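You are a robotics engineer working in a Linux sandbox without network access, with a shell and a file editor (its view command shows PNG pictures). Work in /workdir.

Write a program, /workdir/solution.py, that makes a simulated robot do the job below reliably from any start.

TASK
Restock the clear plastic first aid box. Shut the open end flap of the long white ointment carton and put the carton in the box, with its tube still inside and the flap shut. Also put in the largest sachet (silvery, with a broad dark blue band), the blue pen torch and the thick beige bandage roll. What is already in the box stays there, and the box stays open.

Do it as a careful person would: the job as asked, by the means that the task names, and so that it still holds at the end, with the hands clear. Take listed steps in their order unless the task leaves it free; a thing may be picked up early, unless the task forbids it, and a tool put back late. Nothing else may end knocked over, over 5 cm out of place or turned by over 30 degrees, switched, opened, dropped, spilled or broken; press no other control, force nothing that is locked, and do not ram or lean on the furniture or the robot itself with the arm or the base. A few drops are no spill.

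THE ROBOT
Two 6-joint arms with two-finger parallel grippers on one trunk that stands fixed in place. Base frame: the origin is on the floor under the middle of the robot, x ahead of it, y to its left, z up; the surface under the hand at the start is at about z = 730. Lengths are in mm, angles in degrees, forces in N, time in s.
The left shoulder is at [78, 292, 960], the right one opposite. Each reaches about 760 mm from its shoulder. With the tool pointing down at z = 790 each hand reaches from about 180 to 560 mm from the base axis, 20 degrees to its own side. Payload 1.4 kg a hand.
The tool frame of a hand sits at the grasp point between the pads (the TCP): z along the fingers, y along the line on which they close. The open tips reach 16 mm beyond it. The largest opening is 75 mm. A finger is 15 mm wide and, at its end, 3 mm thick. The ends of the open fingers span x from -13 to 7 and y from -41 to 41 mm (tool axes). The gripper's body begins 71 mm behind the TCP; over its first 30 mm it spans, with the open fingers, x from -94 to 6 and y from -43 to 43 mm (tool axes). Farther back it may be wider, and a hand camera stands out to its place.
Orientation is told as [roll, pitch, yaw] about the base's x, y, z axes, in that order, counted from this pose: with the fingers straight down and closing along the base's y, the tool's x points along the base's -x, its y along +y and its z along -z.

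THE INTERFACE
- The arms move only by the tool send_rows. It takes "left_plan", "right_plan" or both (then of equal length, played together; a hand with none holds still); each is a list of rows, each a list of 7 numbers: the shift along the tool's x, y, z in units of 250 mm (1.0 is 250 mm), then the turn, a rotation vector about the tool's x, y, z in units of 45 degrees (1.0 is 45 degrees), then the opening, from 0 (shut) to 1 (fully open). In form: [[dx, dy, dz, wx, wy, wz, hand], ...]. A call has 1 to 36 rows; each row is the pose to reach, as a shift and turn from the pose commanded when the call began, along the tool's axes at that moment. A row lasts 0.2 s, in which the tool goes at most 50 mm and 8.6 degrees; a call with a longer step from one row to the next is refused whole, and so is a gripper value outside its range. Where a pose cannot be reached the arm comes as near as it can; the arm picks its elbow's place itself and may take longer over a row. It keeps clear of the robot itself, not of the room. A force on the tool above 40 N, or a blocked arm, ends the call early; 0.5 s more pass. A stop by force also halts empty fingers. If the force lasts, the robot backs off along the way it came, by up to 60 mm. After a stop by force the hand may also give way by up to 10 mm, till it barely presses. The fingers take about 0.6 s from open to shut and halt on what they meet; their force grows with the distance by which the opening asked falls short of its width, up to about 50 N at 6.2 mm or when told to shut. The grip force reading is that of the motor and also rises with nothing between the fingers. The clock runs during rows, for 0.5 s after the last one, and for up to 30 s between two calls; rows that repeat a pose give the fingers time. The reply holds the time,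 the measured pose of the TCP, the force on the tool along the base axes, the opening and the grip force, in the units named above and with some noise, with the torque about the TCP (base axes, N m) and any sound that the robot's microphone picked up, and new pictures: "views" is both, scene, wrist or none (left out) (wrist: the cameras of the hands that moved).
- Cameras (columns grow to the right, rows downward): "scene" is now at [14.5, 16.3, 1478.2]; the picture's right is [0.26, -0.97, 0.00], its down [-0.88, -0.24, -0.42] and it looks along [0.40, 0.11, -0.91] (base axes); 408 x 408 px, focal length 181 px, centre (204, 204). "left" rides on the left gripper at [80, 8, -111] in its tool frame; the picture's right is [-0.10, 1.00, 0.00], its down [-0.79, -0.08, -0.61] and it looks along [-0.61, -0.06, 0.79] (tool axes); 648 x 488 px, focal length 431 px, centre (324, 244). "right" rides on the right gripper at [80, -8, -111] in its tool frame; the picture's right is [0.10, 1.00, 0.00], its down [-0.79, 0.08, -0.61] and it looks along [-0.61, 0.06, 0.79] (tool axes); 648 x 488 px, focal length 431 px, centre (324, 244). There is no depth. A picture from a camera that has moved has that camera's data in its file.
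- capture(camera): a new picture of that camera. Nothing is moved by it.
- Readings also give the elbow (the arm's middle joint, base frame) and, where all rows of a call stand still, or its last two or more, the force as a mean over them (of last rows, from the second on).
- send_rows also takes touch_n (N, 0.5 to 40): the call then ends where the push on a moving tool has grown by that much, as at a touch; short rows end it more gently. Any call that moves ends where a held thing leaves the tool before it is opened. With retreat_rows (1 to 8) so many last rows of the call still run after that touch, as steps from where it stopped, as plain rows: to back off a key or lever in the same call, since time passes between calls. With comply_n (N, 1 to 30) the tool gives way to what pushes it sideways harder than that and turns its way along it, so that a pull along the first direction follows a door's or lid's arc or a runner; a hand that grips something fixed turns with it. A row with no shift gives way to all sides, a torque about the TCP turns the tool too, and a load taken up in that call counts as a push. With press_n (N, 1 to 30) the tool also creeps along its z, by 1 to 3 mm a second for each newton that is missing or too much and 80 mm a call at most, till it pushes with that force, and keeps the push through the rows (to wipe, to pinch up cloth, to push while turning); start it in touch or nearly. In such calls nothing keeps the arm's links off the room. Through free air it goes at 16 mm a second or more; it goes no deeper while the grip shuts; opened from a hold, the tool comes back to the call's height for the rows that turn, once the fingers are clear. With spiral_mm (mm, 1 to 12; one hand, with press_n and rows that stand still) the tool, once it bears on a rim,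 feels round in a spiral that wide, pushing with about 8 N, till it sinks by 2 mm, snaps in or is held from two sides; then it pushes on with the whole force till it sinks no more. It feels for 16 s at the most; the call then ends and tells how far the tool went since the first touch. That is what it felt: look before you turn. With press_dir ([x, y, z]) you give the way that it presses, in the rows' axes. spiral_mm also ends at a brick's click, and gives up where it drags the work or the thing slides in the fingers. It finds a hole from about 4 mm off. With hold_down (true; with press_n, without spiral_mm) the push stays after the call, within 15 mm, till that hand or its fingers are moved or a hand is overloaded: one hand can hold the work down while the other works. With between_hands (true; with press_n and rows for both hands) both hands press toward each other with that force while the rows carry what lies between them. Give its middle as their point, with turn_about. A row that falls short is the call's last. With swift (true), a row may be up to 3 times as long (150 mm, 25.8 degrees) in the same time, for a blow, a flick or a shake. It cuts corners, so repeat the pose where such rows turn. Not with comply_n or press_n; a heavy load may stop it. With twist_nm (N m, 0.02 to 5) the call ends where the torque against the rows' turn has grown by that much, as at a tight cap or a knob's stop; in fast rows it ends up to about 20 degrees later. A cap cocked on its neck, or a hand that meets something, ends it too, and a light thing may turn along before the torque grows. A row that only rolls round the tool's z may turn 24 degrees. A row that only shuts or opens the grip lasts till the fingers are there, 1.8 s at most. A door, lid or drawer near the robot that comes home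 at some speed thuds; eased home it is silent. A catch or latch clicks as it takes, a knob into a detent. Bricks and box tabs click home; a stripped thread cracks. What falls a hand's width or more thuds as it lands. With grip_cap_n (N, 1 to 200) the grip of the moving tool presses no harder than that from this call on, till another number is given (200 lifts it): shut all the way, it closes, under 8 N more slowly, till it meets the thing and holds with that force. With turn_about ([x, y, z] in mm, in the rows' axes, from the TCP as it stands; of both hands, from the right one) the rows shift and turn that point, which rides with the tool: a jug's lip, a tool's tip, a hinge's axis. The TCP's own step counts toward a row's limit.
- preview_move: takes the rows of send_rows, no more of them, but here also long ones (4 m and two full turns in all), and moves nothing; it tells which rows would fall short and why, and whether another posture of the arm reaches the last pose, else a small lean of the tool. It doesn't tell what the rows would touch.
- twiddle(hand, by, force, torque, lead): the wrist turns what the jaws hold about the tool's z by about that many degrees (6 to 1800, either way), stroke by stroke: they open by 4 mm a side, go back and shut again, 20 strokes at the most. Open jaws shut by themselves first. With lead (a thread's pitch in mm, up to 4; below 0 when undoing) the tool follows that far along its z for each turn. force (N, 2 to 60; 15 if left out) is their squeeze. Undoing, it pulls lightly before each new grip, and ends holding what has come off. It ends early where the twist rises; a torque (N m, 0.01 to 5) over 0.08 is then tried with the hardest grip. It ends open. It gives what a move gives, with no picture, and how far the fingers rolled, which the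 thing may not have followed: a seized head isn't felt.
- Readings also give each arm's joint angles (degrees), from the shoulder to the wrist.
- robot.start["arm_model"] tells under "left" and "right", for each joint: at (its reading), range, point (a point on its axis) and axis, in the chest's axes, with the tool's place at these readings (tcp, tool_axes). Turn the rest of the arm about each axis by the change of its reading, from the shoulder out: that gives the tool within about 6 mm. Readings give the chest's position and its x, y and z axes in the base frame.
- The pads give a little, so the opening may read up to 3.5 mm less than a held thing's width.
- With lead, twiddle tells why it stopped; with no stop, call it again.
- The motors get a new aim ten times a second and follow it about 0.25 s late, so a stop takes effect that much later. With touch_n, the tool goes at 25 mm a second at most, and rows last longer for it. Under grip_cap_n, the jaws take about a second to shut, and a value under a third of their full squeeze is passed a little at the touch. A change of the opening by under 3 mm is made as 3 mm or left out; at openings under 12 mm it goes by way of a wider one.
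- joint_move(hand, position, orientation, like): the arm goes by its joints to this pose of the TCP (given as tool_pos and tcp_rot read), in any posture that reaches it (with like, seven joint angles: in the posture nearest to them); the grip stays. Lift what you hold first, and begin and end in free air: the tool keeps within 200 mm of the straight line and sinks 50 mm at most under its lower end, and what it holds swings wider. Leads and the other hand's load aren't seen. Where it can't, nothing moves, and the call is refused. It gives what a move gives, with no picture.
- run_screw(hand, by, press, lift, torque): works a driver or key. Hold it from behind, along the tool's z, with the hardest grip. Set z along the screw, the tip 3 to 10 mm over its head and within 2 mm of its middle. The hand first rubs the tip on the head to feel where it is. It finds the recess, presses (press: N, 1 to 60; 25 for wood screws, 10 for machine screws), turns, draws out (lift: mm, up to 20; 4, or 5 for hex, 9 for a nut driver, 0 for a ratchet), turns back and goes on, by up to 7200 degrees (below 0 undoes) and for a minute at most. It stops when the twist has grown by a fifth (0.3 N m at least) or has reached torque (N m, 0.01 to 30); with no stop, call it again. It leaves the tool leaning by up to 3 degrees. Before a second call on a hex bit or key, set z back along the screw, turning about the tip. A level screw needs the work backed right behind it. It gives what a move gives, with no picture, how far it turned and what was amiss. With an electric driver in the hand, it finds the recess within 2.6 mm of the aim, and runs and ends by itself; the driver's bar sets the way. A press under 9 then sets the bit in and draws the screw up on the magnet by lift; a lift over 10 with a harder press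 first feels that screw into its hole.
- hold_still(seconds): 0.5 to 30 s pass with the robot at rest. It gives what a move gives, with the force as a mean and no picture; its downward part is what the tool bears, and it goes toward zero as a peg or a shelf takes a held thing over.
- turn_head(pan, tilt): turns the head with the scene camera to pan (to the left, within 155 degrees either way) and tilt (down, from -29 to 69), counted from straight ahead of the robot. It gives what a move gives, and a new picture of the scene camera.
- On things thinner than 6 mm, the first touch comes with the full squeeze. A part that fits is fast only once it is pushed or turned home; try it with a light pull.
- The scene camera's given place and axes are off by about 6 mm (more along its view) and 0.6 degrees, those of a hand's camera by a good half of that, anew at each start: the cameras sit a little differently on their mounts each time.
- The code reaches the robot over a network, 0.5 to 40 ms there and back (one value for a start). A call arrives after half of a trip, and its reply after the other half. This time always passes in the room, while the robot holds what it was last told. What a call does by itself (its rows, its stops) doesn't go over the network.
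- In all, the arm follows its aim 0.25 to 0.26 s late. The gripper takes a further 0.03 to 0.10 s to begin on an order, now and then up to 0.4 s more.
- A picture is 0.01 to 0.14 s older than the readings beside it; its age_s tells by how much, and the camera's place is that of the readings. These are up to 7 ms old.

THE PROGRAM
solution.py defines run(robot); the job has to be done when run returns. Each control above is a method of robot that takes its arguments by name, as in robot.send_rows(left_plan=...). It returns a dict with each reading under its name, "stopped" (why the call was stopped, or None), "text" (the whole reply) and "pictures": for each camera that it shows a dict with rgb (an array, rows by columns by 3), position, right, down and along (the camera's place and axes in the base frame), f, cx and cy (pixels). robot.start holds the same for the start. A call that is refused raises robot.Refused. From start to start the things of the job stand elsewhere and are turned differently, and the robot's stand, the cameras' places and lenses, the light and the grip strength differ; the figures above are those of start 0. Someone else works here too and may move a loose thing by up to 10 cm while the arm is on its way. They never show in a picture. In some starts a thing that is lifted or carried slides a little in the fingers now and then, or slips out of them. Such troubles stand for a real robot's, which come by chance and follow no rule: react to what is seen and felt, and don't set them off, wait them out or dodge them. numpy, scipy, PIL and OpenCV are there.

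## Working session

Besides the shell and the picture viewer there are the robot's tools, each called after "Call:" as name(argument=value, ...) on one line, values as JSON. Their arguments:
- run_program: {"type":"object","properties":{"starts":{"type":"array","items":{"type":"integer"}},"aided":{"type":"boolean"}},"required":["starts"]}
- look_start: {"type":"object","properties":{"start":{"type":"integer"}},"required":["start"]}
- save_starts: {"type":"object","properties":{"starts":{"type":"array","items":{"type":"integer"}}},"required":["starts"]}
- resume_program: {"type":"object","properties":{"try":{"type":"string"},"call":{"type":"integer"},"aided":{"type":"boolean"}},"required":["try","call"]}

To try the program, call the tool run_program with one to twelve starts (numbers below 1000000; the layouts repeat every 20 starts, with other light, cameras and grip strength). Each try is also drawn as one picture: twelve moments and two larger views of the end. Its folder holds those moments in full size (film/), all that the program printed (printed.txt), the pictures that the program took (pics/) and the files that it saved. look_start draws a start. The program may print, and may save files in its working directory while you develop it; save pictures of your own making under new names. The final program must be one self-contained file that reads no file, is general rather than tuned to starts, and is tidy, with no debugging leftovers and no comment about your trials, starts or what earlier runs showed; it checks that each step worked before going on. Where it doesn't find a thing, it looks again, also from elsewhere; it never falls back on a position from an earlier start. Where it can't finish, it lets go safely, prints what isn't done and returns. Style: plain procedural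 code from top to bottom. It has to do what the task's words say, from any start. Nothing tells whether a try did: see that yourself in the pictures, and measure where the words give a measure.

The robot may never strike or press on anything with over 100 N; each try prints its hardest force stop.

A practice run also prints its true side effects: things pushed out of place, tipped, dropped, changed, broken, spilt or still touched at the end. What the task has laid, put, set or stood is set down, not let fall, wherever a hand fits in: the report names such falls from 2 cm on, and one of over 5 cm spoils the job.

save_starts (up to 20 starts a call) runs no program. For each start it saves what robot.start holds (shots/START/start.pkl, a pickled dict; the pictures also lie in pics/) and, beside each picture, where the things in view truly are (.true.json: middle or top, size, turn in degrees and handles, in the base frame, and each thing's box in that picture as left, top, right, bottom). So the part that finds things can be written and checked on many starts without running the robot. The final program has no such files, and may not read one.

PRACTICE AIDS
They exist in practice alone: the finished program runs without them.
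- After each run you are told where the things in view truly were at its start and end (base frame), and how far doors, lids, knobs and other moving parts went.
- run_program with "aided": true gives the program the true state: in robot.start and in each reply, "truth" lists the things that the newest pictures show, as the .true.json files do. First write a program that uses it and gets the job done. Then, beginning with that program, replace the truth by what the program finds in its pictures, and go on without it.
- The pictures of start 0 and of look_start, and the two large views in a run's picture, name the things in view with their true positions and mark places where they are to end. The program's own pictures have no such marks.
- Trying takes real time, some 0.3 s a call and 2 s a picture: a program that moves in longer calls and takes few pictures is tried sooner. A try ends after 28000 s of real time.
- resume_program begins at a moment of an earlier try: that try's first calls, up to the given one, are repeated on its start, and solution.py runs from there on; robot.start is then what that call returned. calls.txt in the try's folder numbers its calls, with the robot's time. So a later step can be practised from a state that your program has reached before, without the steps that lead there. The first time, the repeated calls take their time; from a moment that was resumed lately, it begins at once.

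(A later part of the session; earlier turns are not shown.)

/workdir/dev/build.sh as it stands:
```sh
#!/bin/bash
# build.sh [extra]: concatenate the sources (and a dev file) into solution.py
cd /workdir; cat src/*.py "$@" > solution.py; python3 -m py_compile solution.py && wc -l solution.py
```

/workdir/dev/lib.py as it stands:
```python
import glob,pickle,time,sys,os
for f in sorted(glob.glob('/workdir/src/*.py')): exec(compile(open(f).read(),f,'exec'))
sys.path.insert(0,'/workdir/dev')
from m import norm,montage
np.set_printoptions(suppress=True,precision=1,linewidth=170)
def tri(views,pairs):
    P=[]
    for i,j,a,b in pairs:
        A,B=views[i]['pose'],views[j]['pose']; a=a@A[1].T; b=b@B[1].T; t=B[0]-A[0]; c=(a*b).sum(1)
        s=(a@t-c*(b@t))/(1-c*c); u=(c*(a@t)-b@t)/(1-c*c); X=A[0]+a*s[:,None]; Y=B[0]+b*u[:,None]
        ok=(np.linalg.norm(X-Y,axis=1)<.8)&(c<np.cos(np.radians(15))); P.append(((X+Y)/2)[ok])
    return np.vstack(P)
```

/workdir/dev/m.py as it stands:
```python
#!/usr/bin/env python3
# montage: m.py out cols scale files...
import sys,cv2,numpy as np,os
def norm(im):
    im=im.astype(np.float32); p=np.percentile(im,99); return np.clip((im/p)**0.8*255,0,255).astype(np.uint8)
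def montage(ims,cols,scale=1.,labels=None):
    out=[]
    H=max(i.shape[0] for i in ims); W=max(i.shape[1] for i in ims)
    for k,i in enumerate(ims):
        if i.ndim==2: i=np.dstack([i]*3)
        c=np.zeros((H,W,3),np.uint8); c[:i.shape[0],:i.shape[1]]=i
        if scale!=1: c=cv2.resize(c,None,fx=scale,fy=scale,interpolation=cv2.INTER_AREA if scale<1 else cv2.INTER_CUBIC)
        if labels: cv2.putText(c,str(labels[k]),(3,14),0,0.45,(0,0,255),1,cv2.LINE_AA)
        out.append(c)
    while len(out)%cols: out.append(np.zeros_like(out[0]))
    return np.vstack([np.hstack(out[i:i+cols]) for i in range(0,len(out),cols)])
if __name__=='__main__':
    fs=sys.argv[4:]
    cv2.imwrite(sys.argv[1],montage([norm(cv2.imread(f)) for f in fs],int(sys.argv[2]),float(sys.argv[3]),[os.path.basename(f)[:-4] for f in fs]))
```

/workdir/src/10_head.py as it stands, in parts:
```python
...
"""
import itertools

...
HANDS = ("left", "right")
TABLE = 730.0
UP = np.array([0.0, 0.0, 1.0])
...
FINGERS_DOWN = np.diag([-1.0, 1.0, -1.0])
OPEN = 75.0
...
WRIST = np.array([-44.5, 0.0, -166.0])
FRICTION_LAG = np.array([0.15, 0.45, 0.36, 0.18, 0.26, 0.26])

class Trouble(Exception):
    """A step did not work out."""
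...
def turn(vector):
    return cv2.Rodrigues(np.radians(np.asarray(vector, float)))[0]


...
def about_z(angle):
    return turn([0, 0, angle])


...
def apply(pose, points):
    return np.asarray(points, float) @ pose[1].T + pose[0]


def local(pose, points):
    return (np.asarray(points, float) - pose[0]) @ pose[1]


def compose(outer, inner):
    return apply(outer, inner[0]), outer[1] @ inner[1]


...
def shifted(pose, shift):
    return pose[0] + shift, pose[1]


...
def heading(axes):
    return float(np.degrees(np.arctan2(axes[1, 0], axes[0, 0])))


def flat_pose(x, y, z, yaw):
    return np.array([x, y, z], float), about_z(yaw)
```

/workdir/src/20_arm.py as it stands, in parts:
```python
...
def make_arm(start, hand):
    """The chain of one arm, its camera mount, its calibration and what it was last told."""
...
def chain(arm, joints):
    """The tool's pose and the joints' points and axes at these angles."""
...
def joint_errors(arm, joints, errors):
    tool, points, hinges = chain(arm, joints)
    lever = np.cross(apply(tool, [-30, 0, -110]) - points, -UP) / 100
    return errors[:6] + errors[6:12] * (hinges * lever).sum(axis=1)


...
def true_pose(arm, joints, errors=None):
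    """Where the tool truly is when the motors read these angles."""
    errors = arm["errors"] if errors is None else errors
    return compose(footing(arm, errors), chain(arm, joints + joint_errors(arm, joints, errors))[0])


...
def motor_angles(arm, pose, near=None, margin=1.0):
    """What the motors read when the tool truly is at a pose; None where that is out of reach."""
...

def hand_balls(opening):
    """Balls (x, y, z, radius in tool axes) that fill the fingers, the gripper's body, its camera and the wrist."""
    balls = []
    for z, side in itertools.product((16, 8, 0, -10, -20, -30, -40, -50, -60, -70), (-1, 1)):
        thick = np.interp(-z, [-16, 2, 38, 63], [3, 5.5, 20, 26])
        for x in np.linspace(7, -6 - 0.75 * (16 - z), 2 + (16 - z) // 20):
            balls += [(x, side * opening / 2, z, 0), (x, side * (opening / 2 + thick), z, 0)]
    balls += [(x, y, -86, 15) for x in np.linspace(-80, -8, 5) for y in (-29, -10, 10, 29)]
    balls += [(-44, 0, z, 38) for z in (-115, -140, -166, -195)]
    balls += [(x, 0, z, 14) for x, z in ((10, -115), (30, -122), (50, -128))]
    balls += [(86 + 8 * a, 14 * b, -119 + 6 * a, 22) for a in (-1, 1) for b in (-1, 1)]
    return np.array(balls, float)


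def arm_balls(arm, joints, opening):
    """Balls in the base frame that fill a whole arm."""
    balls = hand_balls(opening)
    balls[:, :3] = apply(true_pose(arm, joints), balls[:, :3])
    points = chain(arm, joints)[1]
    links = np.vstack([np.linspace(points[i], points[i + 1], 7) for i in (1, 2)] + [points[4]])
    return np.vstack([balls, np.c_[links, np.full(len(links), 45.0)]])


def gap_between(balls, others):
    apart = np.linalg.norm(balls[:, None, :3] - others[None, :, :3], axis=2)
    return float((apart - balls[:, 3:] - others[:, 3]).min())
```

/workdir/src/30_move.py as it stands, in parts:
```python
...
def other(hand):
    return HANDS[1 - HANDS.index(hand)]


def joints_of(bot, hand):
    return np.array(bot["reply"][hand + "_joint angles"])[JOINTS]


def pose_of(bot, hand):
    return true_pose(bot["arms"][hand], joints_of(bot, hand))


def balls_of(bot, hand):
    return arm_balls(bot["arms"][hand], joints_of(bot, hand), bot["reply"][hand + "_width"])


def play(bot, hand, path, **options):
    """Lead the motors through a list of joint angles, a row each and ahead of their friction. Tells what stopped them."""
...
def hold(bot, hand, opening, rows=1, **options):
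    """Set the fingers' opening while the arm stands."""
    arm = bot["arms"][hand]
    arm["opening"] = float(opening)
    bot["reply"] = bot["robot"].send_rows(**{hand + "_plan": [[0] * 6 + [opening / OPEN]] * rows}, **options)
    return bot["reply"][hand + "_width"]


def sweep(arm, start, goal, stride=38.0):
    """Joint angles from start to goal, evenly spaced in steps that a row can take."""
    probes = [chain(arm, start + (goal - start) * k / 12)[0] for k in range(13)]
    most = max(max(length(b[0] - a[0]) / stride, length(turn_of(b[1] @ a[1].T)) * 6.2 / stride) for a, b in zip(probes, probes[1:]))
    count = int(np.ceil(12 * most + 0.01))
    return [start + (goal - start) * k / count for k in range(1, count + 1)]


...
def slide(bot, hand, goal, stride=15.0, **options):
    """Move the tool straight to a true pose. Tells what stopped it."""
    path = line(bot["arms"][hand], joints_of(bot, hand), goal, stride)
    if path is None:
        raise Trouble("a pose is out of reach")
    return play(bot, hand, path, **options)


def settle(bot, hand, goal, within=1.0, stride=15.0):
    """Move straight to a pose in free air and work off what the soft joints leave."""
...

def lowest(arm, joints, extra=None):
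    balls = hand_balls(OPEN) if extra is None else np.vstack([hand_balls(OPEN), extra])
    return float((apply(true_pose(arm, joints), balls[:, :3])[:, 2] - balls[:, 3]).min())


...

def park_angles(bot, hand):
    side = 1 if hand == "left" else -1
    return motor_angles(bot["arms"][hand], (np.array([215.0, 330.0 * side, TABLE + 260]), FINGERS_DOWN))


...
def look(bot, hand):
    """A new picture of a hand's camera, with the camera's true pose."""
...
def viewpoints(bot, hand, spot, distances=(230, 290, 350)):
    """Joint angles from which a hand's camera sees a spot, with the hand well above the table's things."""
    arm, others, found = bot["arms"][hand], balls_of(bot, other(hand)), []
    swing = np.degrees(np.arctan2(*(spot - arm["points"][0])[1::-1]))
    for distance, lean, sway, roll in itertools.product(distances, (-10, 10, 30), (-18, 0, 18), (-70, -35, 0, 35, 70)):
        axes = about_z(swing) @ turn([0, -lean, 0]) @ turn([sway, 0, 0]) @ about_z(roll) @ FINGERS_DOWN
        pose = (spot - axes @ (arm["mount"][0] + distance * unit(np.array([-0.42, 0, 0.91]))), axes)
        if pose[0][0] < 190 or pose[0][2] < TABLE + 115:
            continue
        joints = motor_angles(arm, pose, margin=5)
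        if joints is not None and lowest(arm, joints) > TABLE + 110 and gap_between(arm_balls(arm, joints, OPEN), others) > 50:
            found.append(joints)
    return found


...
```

```bash
cd /workdir && python3 - <<'E'
s=open('src/20_arm.py').read()
a=s.index('def hand_balls'); b=s.index('def arm_balls')
s=s[:a]+'''@functools.lru_cache(maxsize=None)
def hand_balls(opening):
    """Balls (x, y, z, radius in tool axes) that fill the fingers, the gripper's body, its camera and the wrist."""
    balls = []
    for z, side in itertools.product((16, 11, 5, -2, -9, -16, -24, -32, -40, -48, -56, -70), (-1, 1)):
        thick = np.interp(-z, [-16, 2, 38, 63], [3, 5.5, 20, 26])
        back = np.interp(-z, [-16, 20, 40, 55], [-6, -33, -59, -94])
        for x in np.linspace(7, back, 2 + int(-back) // 20):
            balls += [(x, side * opening / 2, z, 0), (x, side * (opening / 2 + thick), z, 0)]
    balls += [(x, y, -86, 16) for x in np.linspace(-80, -8, 5) for y in (-30, -10, 10, 30)]
    balls += [(-44, 0, z, 38) for z in (-115, -140, -166, -195)]
    balls += [(10, 0, -115, 14), (30, 0, -122, 14), (55, 0, -126, 14), (86, -5, -124, 21), (86, 5, -124, 21)]
    return np.array(balls, float)


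def placed(pose, balls):
    return np.c_[apply(pose, balls[:, :3]), balls[:, 3]]


'''+s[b:]
s=s.replace('''    balls = hand_balls(opening)
    balls[:, :3] = apply(true_pose(arm, joints), balls[:, :3])
''','''    balls = placed(true_pose(arm, joints), hand_balls(round(opening)))
''')
s=s.replace('''def gap_between(balls, others):
''','''def block(frame, low, high):
    """An obstacle between two corners in a frame."""
    return compose(frame, (np.add(low, high) / 2, np.eye(3))), np.subtract(high, low) / 2


def gap_to(balls, blocks):
    least = np.inf
    for pose, half in blocks:
        beyond = np.abs(local(pose, balls[:, :3])) - half
        least = min(least, (np.linalg.norm(np.maximum(beyond, 0), axis=1) + np.minimum(beyond.max(axis=1), 0) - balls[:, 3]).min())
    return float(least)


def gap_to_trunk(arm, joints, balls):
    """How far balls that ride on the tool keep off the plate on which the arms stand, both as read and as they truly lie."""
    plate = [block(flat_pose(0, 0, 0, 0), *TRUNK_PLATE)]
    return min(gap_to(placed(chain(arm, q)[0], balls), plate) for q in (joints, joints + joint_errors(arm, joints, arm["errors"])))


def gap_between(balls, others):
''')
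open('src/20_arm.py','w').write(s)
s=open('src/10_head.py').read()
s=s.replace('import itertools','import functools\nimport itertools').replace('FRICTION_LAG =','TRUNK_PLATE = ((-65, -420, 790), (163, 420, 861))\nFRICTION_LAG =')
open('src/10_head.py','w').write(s)
s=open('src/30_move.py').read()
a=s.index('def lowest'); b=s.index('def park_angles')
s=s[:a]+'''def lowest(arm, joints, balls):
    balls = placed(true_pose(arm, joints), balls)
    return float((balls[:, 2] - balls[:, 3]).min())


def route(bot, hand, start, goal, load=None, stride=38.0):
    """A way by the joints that does not sag under its ends and keeps off the robot itself; None if there is none."""
    arm, others, opening = bot["arms"][hand], balls_of(bot, other(hand)), round(bot["arms"][hand]["opening"])
    balls = hand_balls(opening) if load is None else np.vstack([hand_balls(opening), load])

    def gaps(joints):
        return np.array([lowest(arm, joints, balls) - TABLE, gap_to_trunk(arm, joints, balls),
                         gap_between(arm_balls(arm, joints, opening), others)])

    needed = np.min([gaps(start) - 4, gaps(goal) - 4, [125, 15, 25]], axis=0)
    for back, bend in ((0, 0), (4, 0), (8, 0), (15, 4), (5, -10), (25, 5), (10, -20), (40, 10), (20, -30)):
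        middle = (start + goal) / 2 + [0, -back, bend, 0, 0, 0]
        path = sweep(arm, start, middle, stride) + sweep(arm, middle, goal, stride)
        if all((gaps(joints) > needed).all() for joints in path):
            return path
    return None


def travel(bot, hand, goal, load=None, stride=38.0):
    """Go by the joints through free air."""
    path = route(bot, hand, joints_of(bot, hand), goal, load, stride)
    if path is None:
        raise Trouble("there is no free way for the " + hand + " arm")
    stopped = play(bot, hand, path)
    if stopped:
        raise Trouble("the " + hand + " hand was stopped: " + stopped)


'''+s[b:]
s=s.replace('''        if joints is not None and lowest(arm, joints) > TABLE + 110 and gap_between(arm_balls(arm, joints, OPEN), others) > 50:
            found.append(joints)''','''        if joints is None or lowest(arm, joints, hand_balls(OPEN)) < TABLE + 110:
            continue
        if gap_to_trunk(arm, joints, hand_balls(OPEN)) > 20 and gap_between(arm_balls(arm, joints, OPEN), others) > 50:
            found.append(joints)''')
open('src/30_move.py','w').write(s)
E
cat > src/70_plan.py <<'E'
# ---------------------------------------------------------------- choosing poses

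SIZES = {"carton": (118, 31, 25), "sachet": (110, 69, 4), "torch": (123, 19, 16), "bandage": (77, 42, 42)}
RIM = 77.0


def tight(gap, needed, ample):
    """The cost of a gap: none where it is ample, 1 where it is just enough, endless below that."""
    return np.inf if gap < needed else (max(ample - gap, 0) / (ample - needed)) ** 2


def cheapest(options, judge, limit=50.0):
    """Of (cost, option) pairs, the one that costs least once judged in full, with that cost; the option is None if none will do."""
    best = None
    for cost, option in sorted(options, key=lambda pair: pair[0]):
        if cost >= limit:
            break
        cost += judge(option)
        if cost < limit:
            best, limit = option, cost
    return limit if best else np.inf, best


def strain(bot, hand, poses, opening, others=None):
    """How hard it is for an arm to pass through these poses: near its joints' ends, its trunk or the other arm."""
    arm, joints, worst = bot["arms"][hand], None, 0.0
    for pose in poses:
        joints = motor_angles(arm, pose, joints)
        if joints is None:
            return np.inf
        cost = (tight(np.minimum(joints - arm["range"][:, 0], arm["range"][:, 1] - joints).min(), 2, 8) + tight(joints[2], 18, 45)
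                + tight(gap_to_trunk(arm, joints, hand_balls(round(opening))), 4, 16))
        if others is not None:
            cost += tight(gap_between(arm_balls(arm, joints, opening), others), 12, 40)
        worst = max(worst, cost)
    return worst


def box_blocks(box):
    """The box's four walls with the lid under them."""
    return [block(box, (-85, -124, 0), (85, 124, 13))] + [
        block(compose(box, flat_pose(0, 0, 0, yaw)), (inner, -span, 0), (inner + 9, span, RIM))
        for yaw, inner, span in ((0, 73, 121), (180, 73, 121), (90, 112, 82), (270, 112, 82))]


def obstacles(bot, but=None):
    """What is known to stand on the table or in the box."""
    blocks = box_blocks(bot["places"]["box"])
    for kind, (long, wide, high) in SIZES.items():
        if kind != but and kind in bot["places"]:
            blocks.append(block(bot["places"][kind], (-long / 2, -wide / 2, 0), (long / 2, wide / 2, high)))
    return blocks


def standing(axes, x, y, height, opening):
    """The pose with these axes whose fingertips' middle is over (x, y) and whose lowest fingertip is at a height."""
    tips = hand_balls(round(opening))[:8, :3] @ axes.T
    return np.array([x, y, height]) - [tips[:, 0].mean(), tips[:, 1].mean(), tips[:, 2].min()], axes


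def crowding(pose, opening, blocks, rises=(0, 30, 60)):
    """How near a hand comes to the table, fingers aside, and to the obstacles, at a pose and on its way down to it."""
    balls = placed(pose, hand_balls(round(opening)))
    bulk = balls[hand_balls(round(opening))[:, 2] < -30]
    gap = min(gap_to(balls + [0, 0, rise, 0], blocks) for rise in rises)
    return tight(gap, 2, 12) + tight((bulk[:, 2] - bulk[:, 3]).min() - TABLE, 14, 40)


E
cat > src/80_flap.py <<'E'
# ---------------------------------------------------------------- the carton's flap

HINGE = np.array([59.0, 0.0, 25.0])
HOLDING_GAP = 48


def plan_hold(bot, hand, carton):
    """A grip across the carton near its closed end that leans away from the flap."""
    blocks, options = obstacles(bot, "carton"), []
    for flip, lean, roll in itertools.product((0, 180), (5, 15, 22, 30), (0, -4, 4, -8, 8)):
        grip = standing(turn([roll, 0, 0]) @ turn([0, -lean, 0]) @ about_z(flip) @ FINGERS_DOWN, -28, 0, 4, 31)
        balls = placed(grip, hand_balls(HOLDING_GAP))
        cost = (roll / 5) ** 2 + tight(HINGE[0] - (balls[:, 0] + balls[:, 3]).max(), -10, 45)
        options.append((cost + crowding(compose(carton, grip), HOLDING_GAP, blocks), compose(carton, grip)))
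    return cheapest(options, lambda grip: strain(bot, hand, [grip, shifted(grip, 100 * UP)], HOLDING_GAP))


def flap_way(carton, axes):
    """Poses that lead the foremost corner of the shut fingertips down onto the flap and round its hinge."""
    tips = hand_balls(0)[:8, :3] @ axes.T
    lead = tips[tips[:, 0] < tips[:, 0].min() + 1.5].mean(axis=0)
    lead[0] = tips[:, 0].min()
    radius = min(17, 21 - (lead[2] - tips[:, 2].min()))
    arc = [HINGE + radius * np.array([np.sin(a), 0, -np.cos(a)]) for a in np.radians([100, 75, 50, 25, 10])]
    return [compose(carton, (point - lead, axes)) for point in [arc[0] + [10, 0, 85], arc[0] + [0, 0, 14]] + arc]


def plan_push(bot, hand, carton, others):
    """A way for the shut fingers to fold the flap in, such that their tips touch it before their flanks do."""
    blocks, options = obstacles(bot, "carton"), []
    for yaw, lean, sway in itertools.product(range(0, 360, 15), (5, 15, 22, 30, 38, 45), (0, -10, 10, -20, 20, -30, 30)):
        axes = turn([0, lean, 0]) @ turn([sway, 0, 0]) @ about_z(yaw) @ FINGERS_DOWN
        points = hand_balls(0)[:, :3] @ axes.T
        flank = points[(points[:, 2] > points[:8, 2].max() + 8) & (points[:, 2] < points[:8, 2].min() + 30)]
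        slack = (flank[:, 0].min() if len(flank) else -9) - points[:8, 0].min()
        if slack > 0.5:
            way = flap_way(carton, axes)
            cost = tight(slack, 0.5, 2.5) + (lean / 60) ** 2 + (sway / 40) ** 2 + 0.3 * abs(np.sin(np.radians(2 * yaw)))
            options.append((cost + crowding(way[-1], 0, blocks) + crowding(way[2], 0, blocks), way))
    return cheapest(options, lambda way: strain(bot, hand, [shifted(way[-1], carton[1] @ [-12, 0, 0]), way[2], way[0]], 0, others))


def plan_flap(bot, carton):
    """Which hand holds the carton and how, and the way of the other one."""
    plans = []
    for hand in HANDS:
        cost, grip = plan_hold(bot, hand, carton)
        if grip is not None:
            holder = arm_balls(bot["arms"][hand], motor_angles(bot["arms"][hand], grip), 31)
            more, way = plan_push(bot, other(hand), carton, holder)
            plans.append((cost + more, hand, grip, way))
    plans = [plan for plan in plans if plan[3] is not None]
    if not plans:
        raise Trouble("the hands cannot both get at the carton")
    return min(plans, key=lambda plan: plan[0])


E
cat >> dev/lib.py <<'E'
def true_bot(s):
    st=pickle.load(open(f'/workdir/shots/{s}/start.pkl','rb')); T=TRUTH[s]
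    bot={'robot':None,'reply':dict(st),'arms':{h:make_arm(st,h) for h in HANDS}}
    b=T['first aid box']; box=flat_pose(*b['centre'][:2],TABLE,b['yaw'])
    at=lambda u,v,yaw:compose(box,flat_pose(v,u,0,yaw))
    bot['places']={'box':box,'carton':flat_pose(*T['ointment carton']['centre'][:2],TABLE,T['ointment carton']['yaw']),'sachet':at(101.5,-137.5,-93),'bandage':at(-163,41,15.5),
        'torch':flat_pose(*T['pen torch']['centre'][:2],TABLE,T['pen torch']['yaw'])}
    return bot
import json
TRUTH={}
for s in range(20):
    TRUTH[s]={}
    for f in glob.glob(f'/workdir/shots/{s}/pics/*.true.json'):
        j=json.load(open(f)); j=j if isinstance(j,list) else j.get('things',j.get('truth'))
        for t in j: TRUTH[s][t['name']]=t
E
cat > dev/t25.py <<'E'
exec(open('dev/lib.py').read())
for s in range(20):
    try: bot=true_bot(s)
    except KeyError as e: print(s,'missing',e); continue
    c=bot['places']['carton']; t0=time.time()
    try: cost,h,grip,way=plan_flap(bot,c)
    except Trouble as e: print(s,c[0],e); continue
    g=c[1].T@grip[1]; w=c[1].T@way[0][1]
    print(s,c[0][:2],round(heading(c[1])),'cost %.2f'%cost,h,'hold x,z',(g[:,0]*10).round(),(g[:,2]*10).round(),'push x,z',(w[:,0]*10).round(),(w[:,2]*10).round(),'%.1fs'%(time.time()-t0))
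E
python3 dev/t25.py
```

```text
0 [334.  96.] -136 cost 0.52 left hold x,z [ 9. -0.  4.] [ 4. -0. -9.] push x,z [ -2. -10.   3.] [-4. -2. -9.] 1.2s
1 [268. 254.] -91 cost 0.42 left hold x,z [-9. -0. -5.] [ 5.  0. -9.] push x,z [-5. -9.  2.] [-4.  0. -9.] 1.0s
2 [218. 304.] -91 cost 1.63 left hold x,z [ 9. -0.  4.] [ 4. -0. -9.] push x,z [-4. -9.  3.] [-4. -2. -9.] 1.5s
3 [405.  25.] -136 cost 0.26 left hold x,z [-9. -0. -5.] [ 5.  0. -9.] push x,z [  0. -10.   0.] [-5. -0. -9.] 1.0s
4 [369. 131.] -136 cost 0.23 left hold x,z [ 9. -0.  4.] [ 4. -0. -9.] push x,z [ 0. 10. -0.] [-4.  0. -9.] 0.9s
5 [369.  61.] -136 cost 0.25 left hold x,z [ 9. -0.  4.] [ 4. -0. -9.] push x,z [ 0. 10. -0.] [-4.  0. -9.] 0.9s
6 [368. 154.] -91 cost 0.26 left hold x,z [-9. -0. -5.] [ 5.  0. -9.] push x,z [ -0. -10.   0.] [-5. -0. -9.] 0.9s
7 [334.  96.] -136 cost 0.52 left hold x,z [ 9. -0.  4.] [ 4. -0. -9.] push x,z [ -2. -10.   3.] [-4. -2. -9.] 1.1s
8 [368. 154.] -91 cost 0.26 left hold x,z [-9. -0. -5.] [ 5.  0. -9.] push x,z [ -0. -10.   0.] [-5. -0. -9.] 0.9s
9 [369.  61.] -136 cost 0.25 left hold x,z [ 9. -0.  4.] [ 4. -0. -9.] push x,z [ 0. 10. -0.] [-4.  0. -9.] 0.9s
10 [405.  25.] -136 cost 0.26 left hold x,z [-9. -0. -5.] [ 5.  0. -9.] push x,z [  0. -10.   0.] [-5. -0. -9.] 1.0s
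11 [369.  61.] -136 cost 0.25 left hold x,z [ 9. -0.  4.] [ 4. -0. -9.] push x,z [ 0. 10. -0.] [-4.  0. -9.] 0.9s
12 [368. 154.] -91 cost 0.26 left hold x,z [-9. -0. -5.] [ 5.  0. -9.] push x,z [ -0. -10.   0.] [-5. -0. -9.] 0.9s
13 [369.  61.] -136 cost 0.25 left hold x,z [ 9. -0.  4.] [ 4. -0. -9.] push x,z [ 0. 10. -0.] [-4.  0. -9.] 1.0s
14 [334.  96.] -136 cost 0.52 left hold x,z [ 9. -0.  4.] [ 4. -0. -9.] push x,z [ -2. -10.   3.] [-4. -2. -9.] 1.1s
15 [334.  25.] -136 cost 0.33 left hold x,z [-9. -0. -5.] [ 5.  0. -9.] push x,z [ -2. -10.   1.] [-4.  0. -9.] 1.0s
16 [268. 254.] -91 cost 0.42 left hold x,z [-9. -0. -5.] [ 5.  0. -9.] push x,z [-5. -9.  2.] [-4.  0. -9.] 1.0s
17 [405.  25.] -136 cost 0.26 left hold x,z [-9. -0. -5.] [ 5.  0. -9.] push x,z [  0. -10.   0.] [-5. -0. -9.] 1.0s
18 [368. 154.] -91 cost 0.26 left hold x,z [-9. -0. -5.] [ 5.  0. -9.] push x,z [ -0. -10.   0.] [-5. -0. -9.] 0.9s
19 [369. -10.] -136 cost 0.26 left hold x,z [-9. -0. -5.] [ 5.  0. -9.] push x,z [  0. -10.   0.] [-5. -0. -9.] 1.0s
```

```bash
cd /workdir && cat > dev/h.py <<'E'
import pickle,os
np.set_printoptions(suppress=True,precision=1,linewidth=170)
def resume(robot,path):
    C=pickle.load(open(path,'rb'))
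    return {'robot':robot,'reply':robot.start,'arms':C['arms'],'places':{k.replace('open ',''):f['pose'] for k,f in C['F'].items()}},C
def say(bot,hand,tag,frame=None,point=(0,0,0)):
    r=bot['reply']; p=pose_of(bot,hand); F=np.array(r.get(hand+'_mean force',r[hand+'_wrist_force'])); pos=apply(p,point)
    if frame is not None: pos=local(frame,pos); F=F@frame[1]
    extra=[l for l in r['text'].split('\n') if not any(l.startswith(k) for k in('clock','left_','right_','chest','head','truth','left joints','right joints'))]
    print(tag,pos,'F',F,'w',r[hand+'_width'],'g',r[hand+'_finger_force'],r['stopped'] or '',' '.join(extra)[:140])
E
cat > dev/x4.py <<'E'
def run(robot):
    bot,C=resume(robot,'/workdir/runs/008_start0/cal.pkl'); c=bot['places']['carton']
    _,H,grip,way=plan_flap(bot,c); P=other(H)
    bot['arms'][H]['opening']=48
    travel(bot,H,motor_angles(bot['arms'][H],shifted(grip,100*UP)))
    settle(bot,H,shifted(grip,30*UP)); slide(bot,H,grip,8)
    hold(bot,H,0,grip_cap_n=10); say(bot,H,'grip',c)
    hold(bot,P,0,grip_cap_n=8)
    corner=local(way[-1],apply(c,HINGE+17*np.array([np.sin(.1745),0,-np.cos(.1745)])))
    travel(bot,P,motor_angles(bot['arms'][P],way[0]))
    settle(bot,P,way[1]); look(bot,P); say(bot,P,'over',c,corner)
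    for k,p in enumerate(way[2:]):
        slide(bot,P,p,5); say(bot,P,'arc',c,corner)
        if k==2: look(bot,P)
    arm=bot['arms'][P]
    for k in range(12):
        d=pose_of(bot,P)[1].T@(c[1]@[-1.5,0,0])
        bot['reply']=robot.send_rows(right_plan=[np.r_[d/250,0,0,0,0].tolist()]); say(bot,P,'push',c,corner); say(bot,H,'     H',c)
        if 'click' in bot['reply']['text']: break
    look(bot,P); look(bot,H)
    arm['told']=joints_of(bot,P)
    slide(bot,P,shifted(way[-1],c[1]@[20,0,5])); look(bot,P); slide(bot,P,way[0]); hold(bot,H,48); slide(bot,H,shifted(grip,100*UP)); look(bot,H)
E
dev/build.sh dev/h.py dev/x4.py
```

```text
869 solution.py
```

Call:
resume_program(try="008_start0", call=52)

```text
start 0: the program ran to its end; ended at 118 s after 39 calls; force stops 0; side effects: none; picture: runs/012_start0/film.png
truly, at the start (base frame, mm): carton flap middle [283.0, 47.0, 758.0], turned to 100.0 degrees (shut 0.0, open 150.0); ointment carton middle [334.0, 96.0, 742.0], turned -136.0 degrees; first aid box middle [492.0, 18.0, 770.0], turned -44.0 degrees; rehydration salts sachet middle [469.0, 187.0, 732.0]; pen torch middle [257.0, -93.0, 738.0], turned -53.0 degrees; crepe bandage middle [409.0, -129.0, 750.0]; torch key middle [271.0, -112.0, 748.0], slid to -0.0 (shut 0.0, open 2.0); surgical tape roll middle [402.0, -6.0, 757.0], turned 45.0 degrees; blister pack middle [198.0, -226.0, 732.0], turned -45.0 degrees; bottle cap middle [432.0, -15.0, 750.0], turned 46.0 degrees; antiseptic bottle middle [460.0, -43.0, 750.0], turned 46.0 degrees; gauze bandage middle [467.0, 51.0, 751.0]; gauze swab middle [480.0, 18.0, 757.0], its own corners [[437.0, -2.0, 769.0], [500.0, -26.0, 751.0], [525.0, 37.0, 750.0], [463.0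, 62.0, 771.0]], 100% lying open; clear plastic bag middle [502.0, 35.0, 761.0]; first aid lid middle [492.0, 18.0, 736.0], turned 136.0 degrees; cotton wool roll middle [547.0, 71.0, 753.0]
truly, at the end (base frame, mm): carton flap middle [291.0, 55.0, 743.0], turned to -0.0 degrees (shut 0.0, open 150.0); ointment carton middle [334.0, 96.0, 742.0], turned -137.0 degrees; first aid box middle [492.0, 18.0, 770.0], turned -44.0 degrees; rehydration salts sachet middle [469.0, 187.0, 732.0]; pen torch middle [257.0, -93.0, 738.0], turned -53.0 degrees; crepe bandage middle [409.0, -129.0, 750.0]; gauze bandage middle [467.0, 51.0, 751.0]; surgical tape roll middle [402.0, -6.0, 757.0], turned 45.0 degrees; torch key middle [271.0, -112.0, 748.0], slid to -0.0 (shut 0.0, open 2.0); bottle cap middle [432.0, -15.0, 750.0], turned 46.0 degrees; gauze swab middle [480.0, 18.0, 757.0], its own corners [[437.0, -2.0, 769.0], [500.0, -26.0, 751.0], [525.0, 37.0, 750.0], [463.0, 62.0, 771.0]], 100% lying open; clear plastic bag middle [502.0, 35.0, 761.0]; first aid lid middle [492.0, 18.0, 736.0], turned 136.0 degrees; cotton wool roll middle [547.0, 71.0, 753.0]; antiseptic bottle middle [460.0, -43.0, 750.0], turned 46.0 degrees; blister pack middle [198.0, -226.0, 732.0], turned -45.0 degrees
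truly, parts that move: carton flap turns from 0 (shut) to 150 (open) degrees: 100 at the start, 0 to 100 on the way, -0 at the end; torch key slides from 0 (shut) to 2 (open) mm: -0 at the start, -0 to -0 on the way, -0 at the end; Wednesday lid turns from 0 (shut) to 125 (open) degrees: -0 at the start, -0 to -0 on the way, -0 at the end; Thursday lid turns from 0 (shut) to 125 (open) degrees: -0 at the start, -0 to -0 on the way, -0 at the end; Friday lid turns from 0 (shut) to 125 (open) degrees: -0 at the start, -0 to -0 on the way, -0 at the end; Saturday lid turns from 0 (shut) to 125 (open) degrees: -0 at the start, -0 to -0 on the way, -0 at the end; Sunday lid turns from 0 (shut) to 125 (open) degrees: -0 at the start, -0 to -0 on the way, -0 at the end
grip [-34.4   0.   23.5] F [-0.5  0.3  0.6] w 30.2 g 12.0  
over [74.8 -0.1 40.3] F [3.3 0.8 1.5] w 0.1 g 0.2  
arc [73.6 -0.6 27.5] F [0.3 0.3 2. ] w 0.1 g 0.0  
arc [73.8  0.8 19.6] F [-0.4  0.2  3.9] w 0.1 g 0.2  
arc [70.8 -0.2 13.7] F [ 1.6 -0.6  4.2] w 0.1 g 0.0  
arc [66.7  0.9  8.7] F [ 5.4 -1.1  3.8] w 0.1 g 0.1  heard: click
arc [63.6 -0.4  8.5] F [4.8 0.9 1.5] w 0.1 g 0.1  
push [62.9 -0.4  8.9] F [ 2.8 -0.5  2.1] w 0.1 g 0.2  
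     H [-34.4   0.   23.5] F [-0.9  1.4  0.5] w 30.2 g 12.3  
push [63.7 -0.4  7.2] F [4.  1.2 3. ] w 0.1 g 0.0  
     H [-34.4   0.   23.5] F [-1.  -0.7  0.5] w 30.2 g 12.5  
push [63.1 -0.7  6.8] F [4.5 1.7 3. ] w 0.1 g 0.1  
     H [-34.4   0.   23.5] F [-0.8  0.9  1.4] w 30.2 g 12.4  
push [63.2 -1.4  5.9] F [4.3 1.2 2.9] w 0.1 g 0.0  
     H [-34.4   0.   23.5] F [-0.9  0.5  1.2] w 30.2 g 12.2  
push [63.6 -0.7  4.4] F [5.6 0.4 2.5] w 0.1 g 0.2  
     H [-34.4   0.   23.5] F [-1.   0.4  1.2] w 30.2 g 12.6  
push [63.1 -0.   4.3] F [5.7 0.2 1. ] w 0.0 g 0.0  
     H [-34.4   0.   23.5] F [-1.5  1.1  1.1] w 30.2 g 12.4  
push [62.3 -0.1  4.3] F [5.8 0.6 3.2] w 0.0 g 0.1  
     H [-34.4   0.   23.5] F [-0.9  0.1  2.1] w 30.2 g 12.2  
push [62.4 -0.1  4. ] F [6.9 1.6 4.3] w 0.0 g 0.0  
     H [-34.4   0.   23.5] F [-1.6  0.9  2.5] w 30.2 g 12.1  
push [62.4 -0.1  4. ] F [5.7 0.7 3.9] w 0.0 g 0.0  
     H [-34.4   0.   23.5] F [-1.9  0.7  1.3] w 30.2 g 12.9  
push [62.3 -0.8  4.4] F [5.8 1.  3.8] w 0.0 g 0.0  
     H [-34.4   0.   23.5] F [-1.9  0.6  1.5] w 30.2 g 12.0  
push [62.3 -0.1  3.7] F [7.  1.  6.1] w 0.0 g 0.2  
     H [-34.4   0.   23.5] F [-2.2  0.4  1. ] w 30.2 g 12.1  
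push [62.4 -0.1  3.8] F [8.9 1.2 5.5] w 0.0 g 0.0  
     H [-34.4   0.   23.5] F [-0.9  0.3  1.2] w 30.2 g 12.4
```

```bash
cd /workdir && python3 dev/m.py dev/a.png 3 0.8 runs/012_start0/pics/*.png; head -n 12 runs/012_start0/printed.txt
```

```text
grip [-34.4   0.   23.5] F [-0.5  0.3  0.6] w 30.2 g 12.0  
over [74.8 -0.1 40.3] F [3.3 0.8 1.5] w 0.1 g 0.2  
arc [73.6 -0.6 27.5] F [0.3 0.3 2. ] w 0.1 g 0.0  
arc [73.8  0.8 19.6] F [-0.4  0.2  3.9] w 0.1 g 0.2  
arc [70.8 -0.2 13.7] F [ 1.6 -0.6  4.2] w 0.1 g 0.0  
arc [66.7  0.9  8.7] F [ 5.4 -1.1  3.8] w 0.1 g 0.1  heard: click
arc [63.6 -0.4  8.5] F [4.8 0.9 1.5] w 0.1 g 0.1  
push [62.9 -0.4  8.9] F [ 2.8 -0.5  2.1] w 0.1 g 0.2  
     H [-34.4   0.   23.5] F [-0.9  1.4  0.5] w 30.2 g 12.3  
push [63.7 -0.4  7.2] F [4.  1.2 3. ] w 0.1 g 0.0  
     H [-34.4   0.   23.5] F [-1.  -0.7  0.5] w 30.2 g 12.5  
push [63.1 -0.7  6.8] F [4.5 1.7 3. ] w 0.1 g 0.1  
```

View /workdir/dev/a.png

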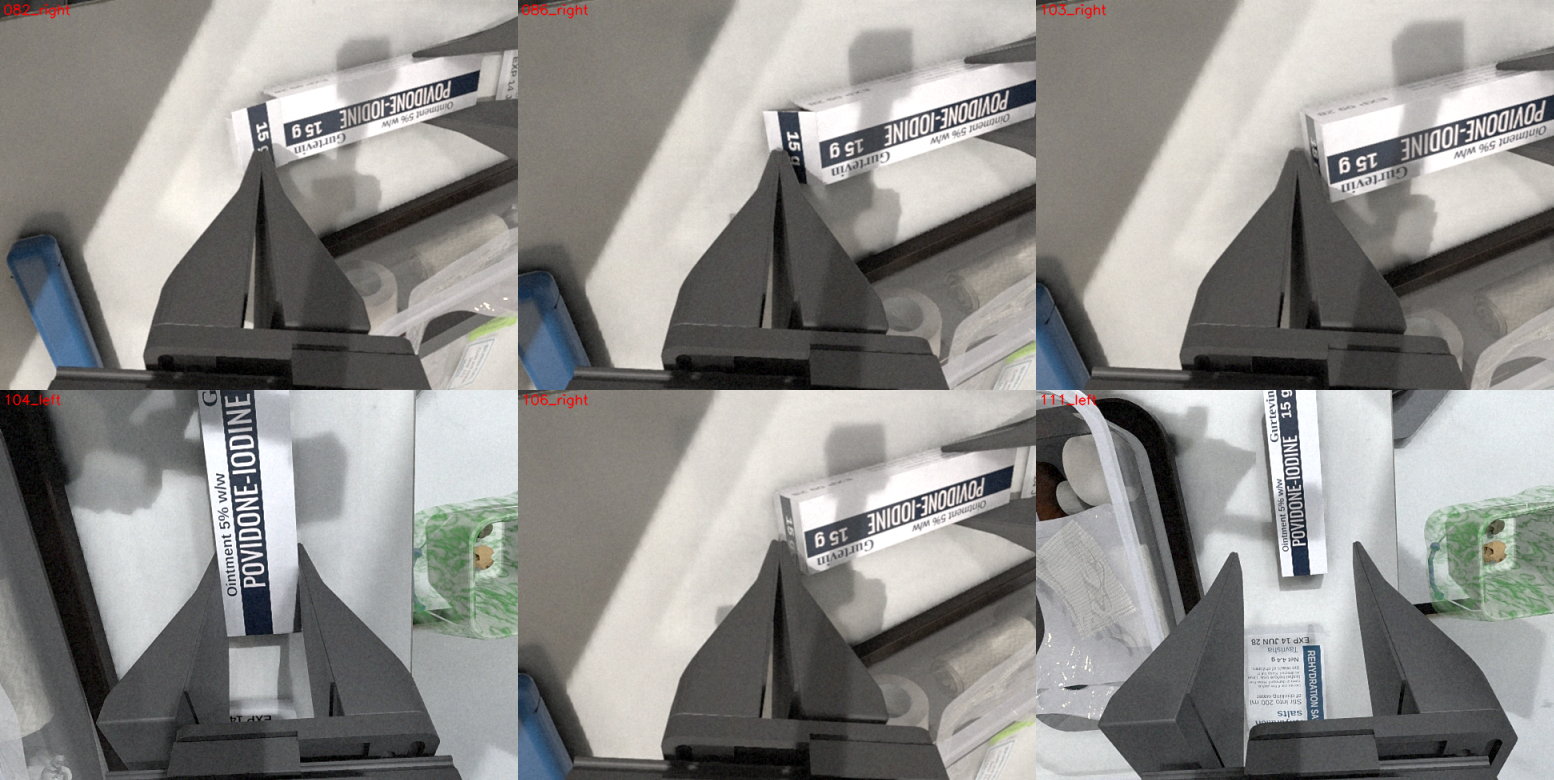

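```bash
cd /workdir && cat > dev/x6.py <<'E'
def run(robot):
    bot,C=resume(robot,'/workdir/runs/008_start0/cal.pkl'); c=bot['places']['sachet']; H='left'; arm=bot['arms'][H]
    opts=[]
    for flip in(0,180):
        g=compose(c,standing(about_z(flip)@FINGERS_DOWN,0,0,0,75)); opts.append((0,g))
    cost,grip=cheapest(opts,lambda g:strain(bot,H,[g,shifted(g,100*UP)],75)); print(cost)
    travel(bot,H,motor_angles(arm,shifted(grip,110*UP)))
    settle(bot,H,shifted(grip,15*UP)); look(bot,H); say(bot,H,'over',c)
    for z in(5,0,-3,-6): slide(bot,H,shifted(grip,z*UP),5) if z>=0 else robot_push(bot,H,3); say(bot,H,'down%d'%z,c)
    look(bot,H)
    for w in(68,62,56,50):
        hold(bot,H,w,rows=2,grip_cap_n=4); say(bot,H,'w%d'%w,c); look(bot,H)
    arm['told']=joints_of(bot,H)
    slide(bot,H,shifted(grip,40*UP),5); say(bot,H,'up',c); look(bot,H)
def robot_push(bot,H,d):
    bot['reply']=bot['robot'].send_rows(**{H+'_plan':[[0,0,d/250,0,0,0,bot['arms'][H]['opening']/75]]})
E
dev/build.sh dev/h.py dev/x6.py
```

```text
863 solution.py
```

Call:
resume_program(try="008_start0", call=52)

```text
start 0: the program ran to its end; ended at 99 s after 21 calls; force stops 0; side effects: none; picture: runs/013_start0/film.png
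truly, at the start (base frame, mm): carton flap middle [283.0, 47.0, 758.0], turned to 100.0 degrees (shut 0.0, open 150.0); ointment carton middle [334.0, 96.0, 742.0], turned -136.0 degrees; first aid box middle [492.0, 18.0, 770.0], turned -44.0 degrees; rehydration salts sachet middle [469.0, 187.0, 732.0]; pen torch middle [257.0, -93.0, 738.0], turned -53.0 degrees; crepe bandage middle [409.0, -129.0, 750.0]; torch key middle [271.0, -112.0, 748.0], slid to -0.0 (shut 0.0, open 2.0); surgical tape roll middle [402.0, -6.0, 757.0], turned 45.0 degrees; blister pack middle [198.0, -226.0, 732.0], turned -45.0 degrees; bottle cap middle [432.0, -15.0, 750.0], turned 46.0 degrees; antiseptic bottle middle [460.0, -43.0, 750.0], turned 46.0 degrees; gauze bandage middle [467.0, 51.0, 751.0]; gauze swab middle [480.0, 18.0, 757.0], its own corners [[437.0, -2.0, 769.0], [500.0, -26.0, 751.0], [525.0, 37.0, 750.0], [463.0, 62.0, 771.0]], 100% lying open; clear plastic bag middle [502.0, 35.0, 761.0]; first aid lid middle [492.0, 18.0, 736.0], turned 136.0 degrees; cotton wool roll middle [547.0, 71.0, 753.0]
truly, at the end (base frame, mm): carton flap middle [283.0, 47.0, 758.0], turned to 100.0 degrees (shut 0.0, open 150.0); ointment carton middle [334.0, 96.0, 742.0], turned -136.0 degrees; first aid box middle [494.0, 15.0, 770.0], turned -46.0 degrees; rehydration salts sachet middle [468.0, 190.0, 734.0]; pen torch middle [257.0, -93.0, 738.0], turned -53.0 degrees; crepe bandage middle [409.0, -129.0, 750.0]; gauze bandage middle [469.0, 49.0, 751.0]; cotton wool roll middle [550.0, 67.0, 753.0]; clear plastic bag middle [504.0, 31.0, 761.0]; gauze swab middle [482.0, 15.0, 757.0], its own corners [[438.0, -4.0, 769.0], [500.0, -29.0, 751.0], [526.0, 33.0, 750.0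], [465.0, 60.0, 771.0]], 100% lying open; first aid lid middle [492.0, 18.0, 736.0], turned 136.0 degrees; surgical tape roll middle [403.0, -7.0, 757.0], turned 44.0 degrees; bottle cap middle [432.0, -17.0, 750.0], turned 44.0 degrees; antiseptic bottle middle [460.0, -45.0, 750.0], turned 44.0 degrees; wipe sachet middle [637.0, 9.0, 732.0]; Wednesday lid middle [180.0, -420.0, 754.0], turned to -0.0 degrees (shut 0.0, open 125.0)
truly, parts that move: carton flap turns from 0 (shut) to 150 (open) degrees: 100 at the start, 100 to 100 on the way, 100 at the end; torch key slides from 0 (shut) to 2 (open) mm: -0 at the start, -0 to -0 on the way, -0 at the end; Wednesday lid turns from 0 (shut) to 125 (open) degrees: -0 at the start, -0 to -0 on the way, -0 at the end; Thursday lid turns from 0 (shut) to 125 (open) degrees: -0 at the start, -0 to -0 on the way, -0 at the end; Friday lid turns from 0 (shut) to 125 (open) degrees: -0 at the start, -0 to -0 on the way, -0 at the end; Saturday lid turns from 0 (shut) to 125 (open) degrees: -0 at the start, -0 to -0 on the way, -0 at the end; Sunday lid turns from 0 (shut) to 125 (open) degrees: -0 at the start, -0 to -0 on the way, -0 at the end
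0.0
over [-0.5 -1.4 29. ] F [ 1.6 -1.5 -0.8] w 75.0 g 0.2  
down5 [-1.5  1.5 27.5] F [ 4.  -5.2  3.1] w 74.9 g 0.1  
down0 [-1.4  0.2 14. ] F [ 1.8 -1.2  2.1] w 75.0 g 0.0  
down-3 [-2.2  0.  14. ] F [ 1.7 -2.2  3.3] w 75.0 g 0.0  
down-6 [-1.9  0.8 14. ] F [-1.4  0.4  4.7] w 75.0 g 0.0  
w68 [-0.8 -0.8 13.6] F [-0.6  0.2  4.1] w 68.2 g 0.3  
w62 [-1.6 -1.7 13.7] F [ 0.3 -1.2  4.1] w 62.4 g 0.9  
w56 [-0.6 -1.8 13.4] F [ 0.5 -1.5  4.4] w 55.0 g 0.5  
w50 [-0.6 -3.1 13.1] F [-0.5 -0.1  4.4] w 48.7 g 1.5  
up [-1.4  1.  44.6] F [ 0.6 -0.5 -2.6] w 48.3 g 0.1
```

```bash
cd /workdir && python3 dev/m.py dev/a.png 3 0.8 runs/013_start0/pics/*.png
```

```text
(no output)
```

View /workdir/dev/a.png

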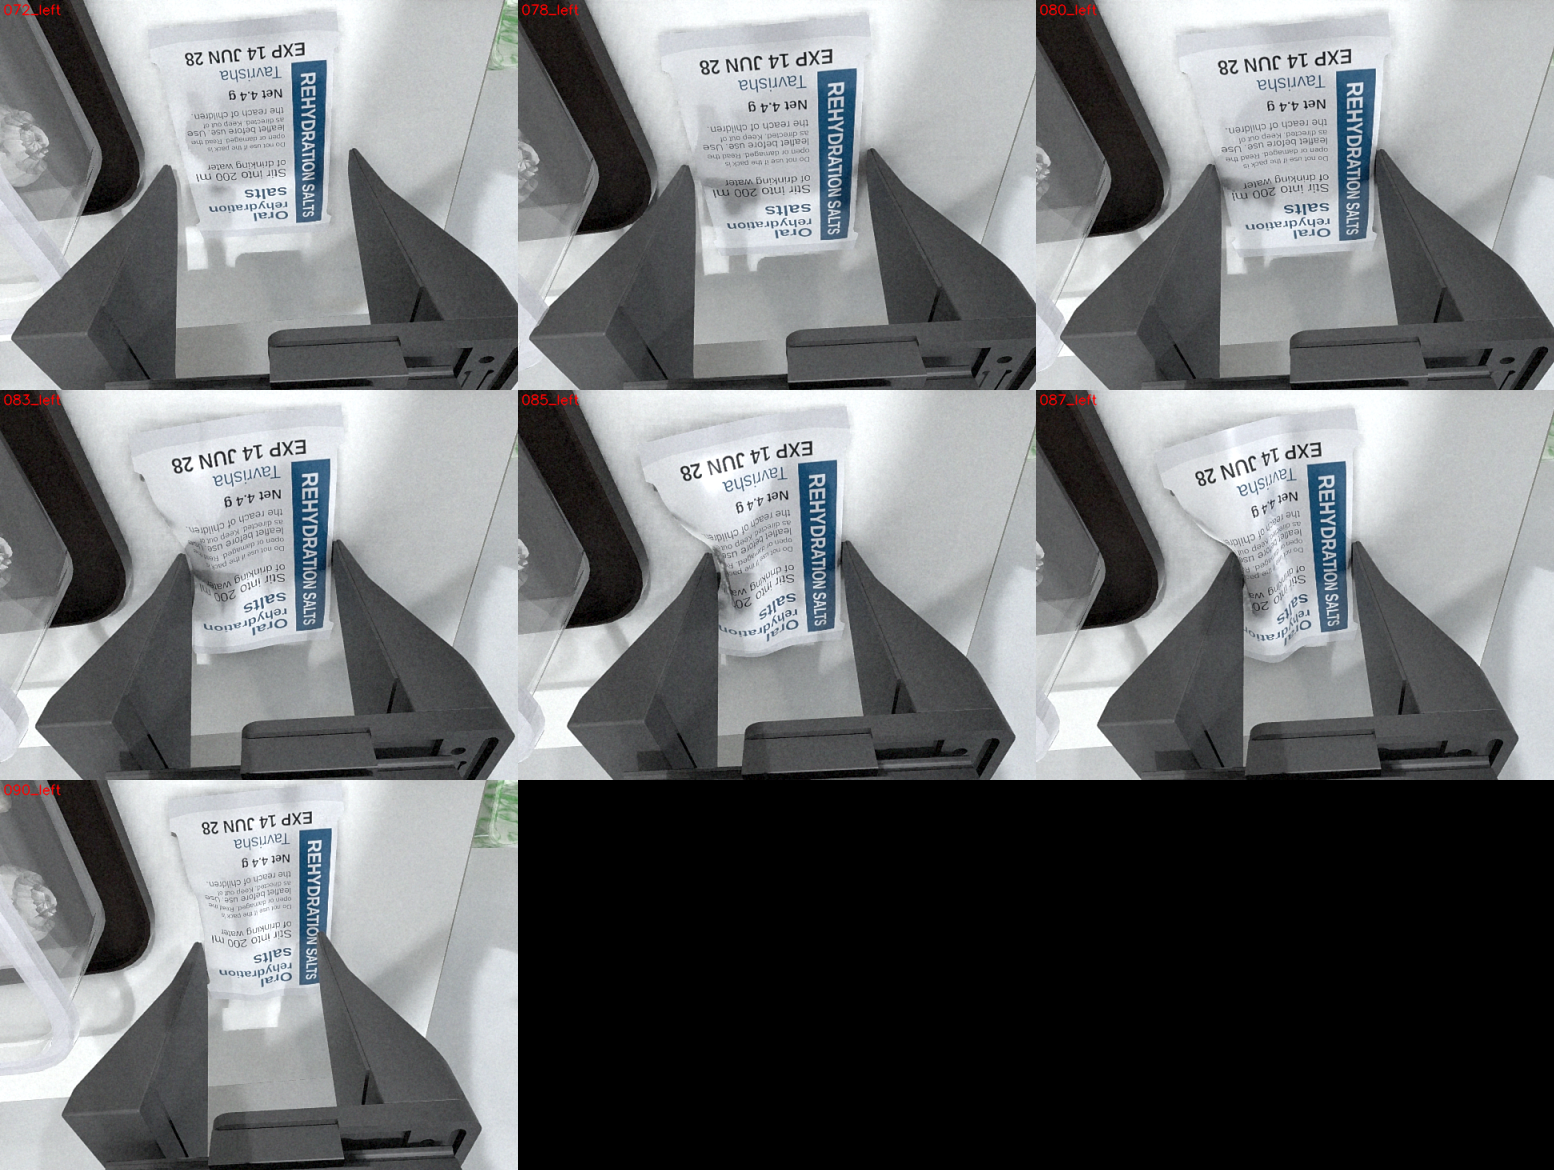

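```bash
cd /workdir && cat > dev/x6.py <<'E'
def run(robot):
    bot,C=resume(robot,'/workdir/runs/008_start0/cal.pkl'); c=bot['places']['sachet']; H='left'; arm=bot['arms'][H]
    opts=[]; W=44
    for flip in(0,180):
        g=compose(c,standing(about_z(flip)@FINGERS_DOWN,0,0,0,W)); opts.append((crowding(g,W,obstacles(bot,'sachet')),g))
    cost,grip=cheapest(opts,lambda g:strain(bot,H,[g,shifted(g,100*UP)],W)); print(cost)
    arm['opening']=W
    travel(bot,H,motor_angles(arm,shifted(grip,110*UP)))
    settle(bot,H,shifted(grip,15*UP)); say(bot,H,'over',c)
    slide(bot,H,shifted(grip,-5*UP),5); say(bot,H,'down',c)
    look(bot,H)
    for w in(25,0):
        hold(bot,H,w,rows=2,grip_cap_n=6); say(bot,H,'w%d'%w,c); look(bot,H)
    arm['told']=joints_of(bot,H)
    slide(bot,H,shifted(grip,50*UP),5); say(bot,H,'up',c); look(bot,H)
    slide(bot,H,shifted(grip,120*UP),15); say(bot,H,'up',c); look(bot,H)
    slide(bot,H,shifted(grip,10*UP),10); hold(bot,H,W); slide(bot,H,shifted(grip,60*UP),10); look(bot,H)
E
dev/build.sh dev/h.py dev/x6.py
```

```text
864 solution.py
```

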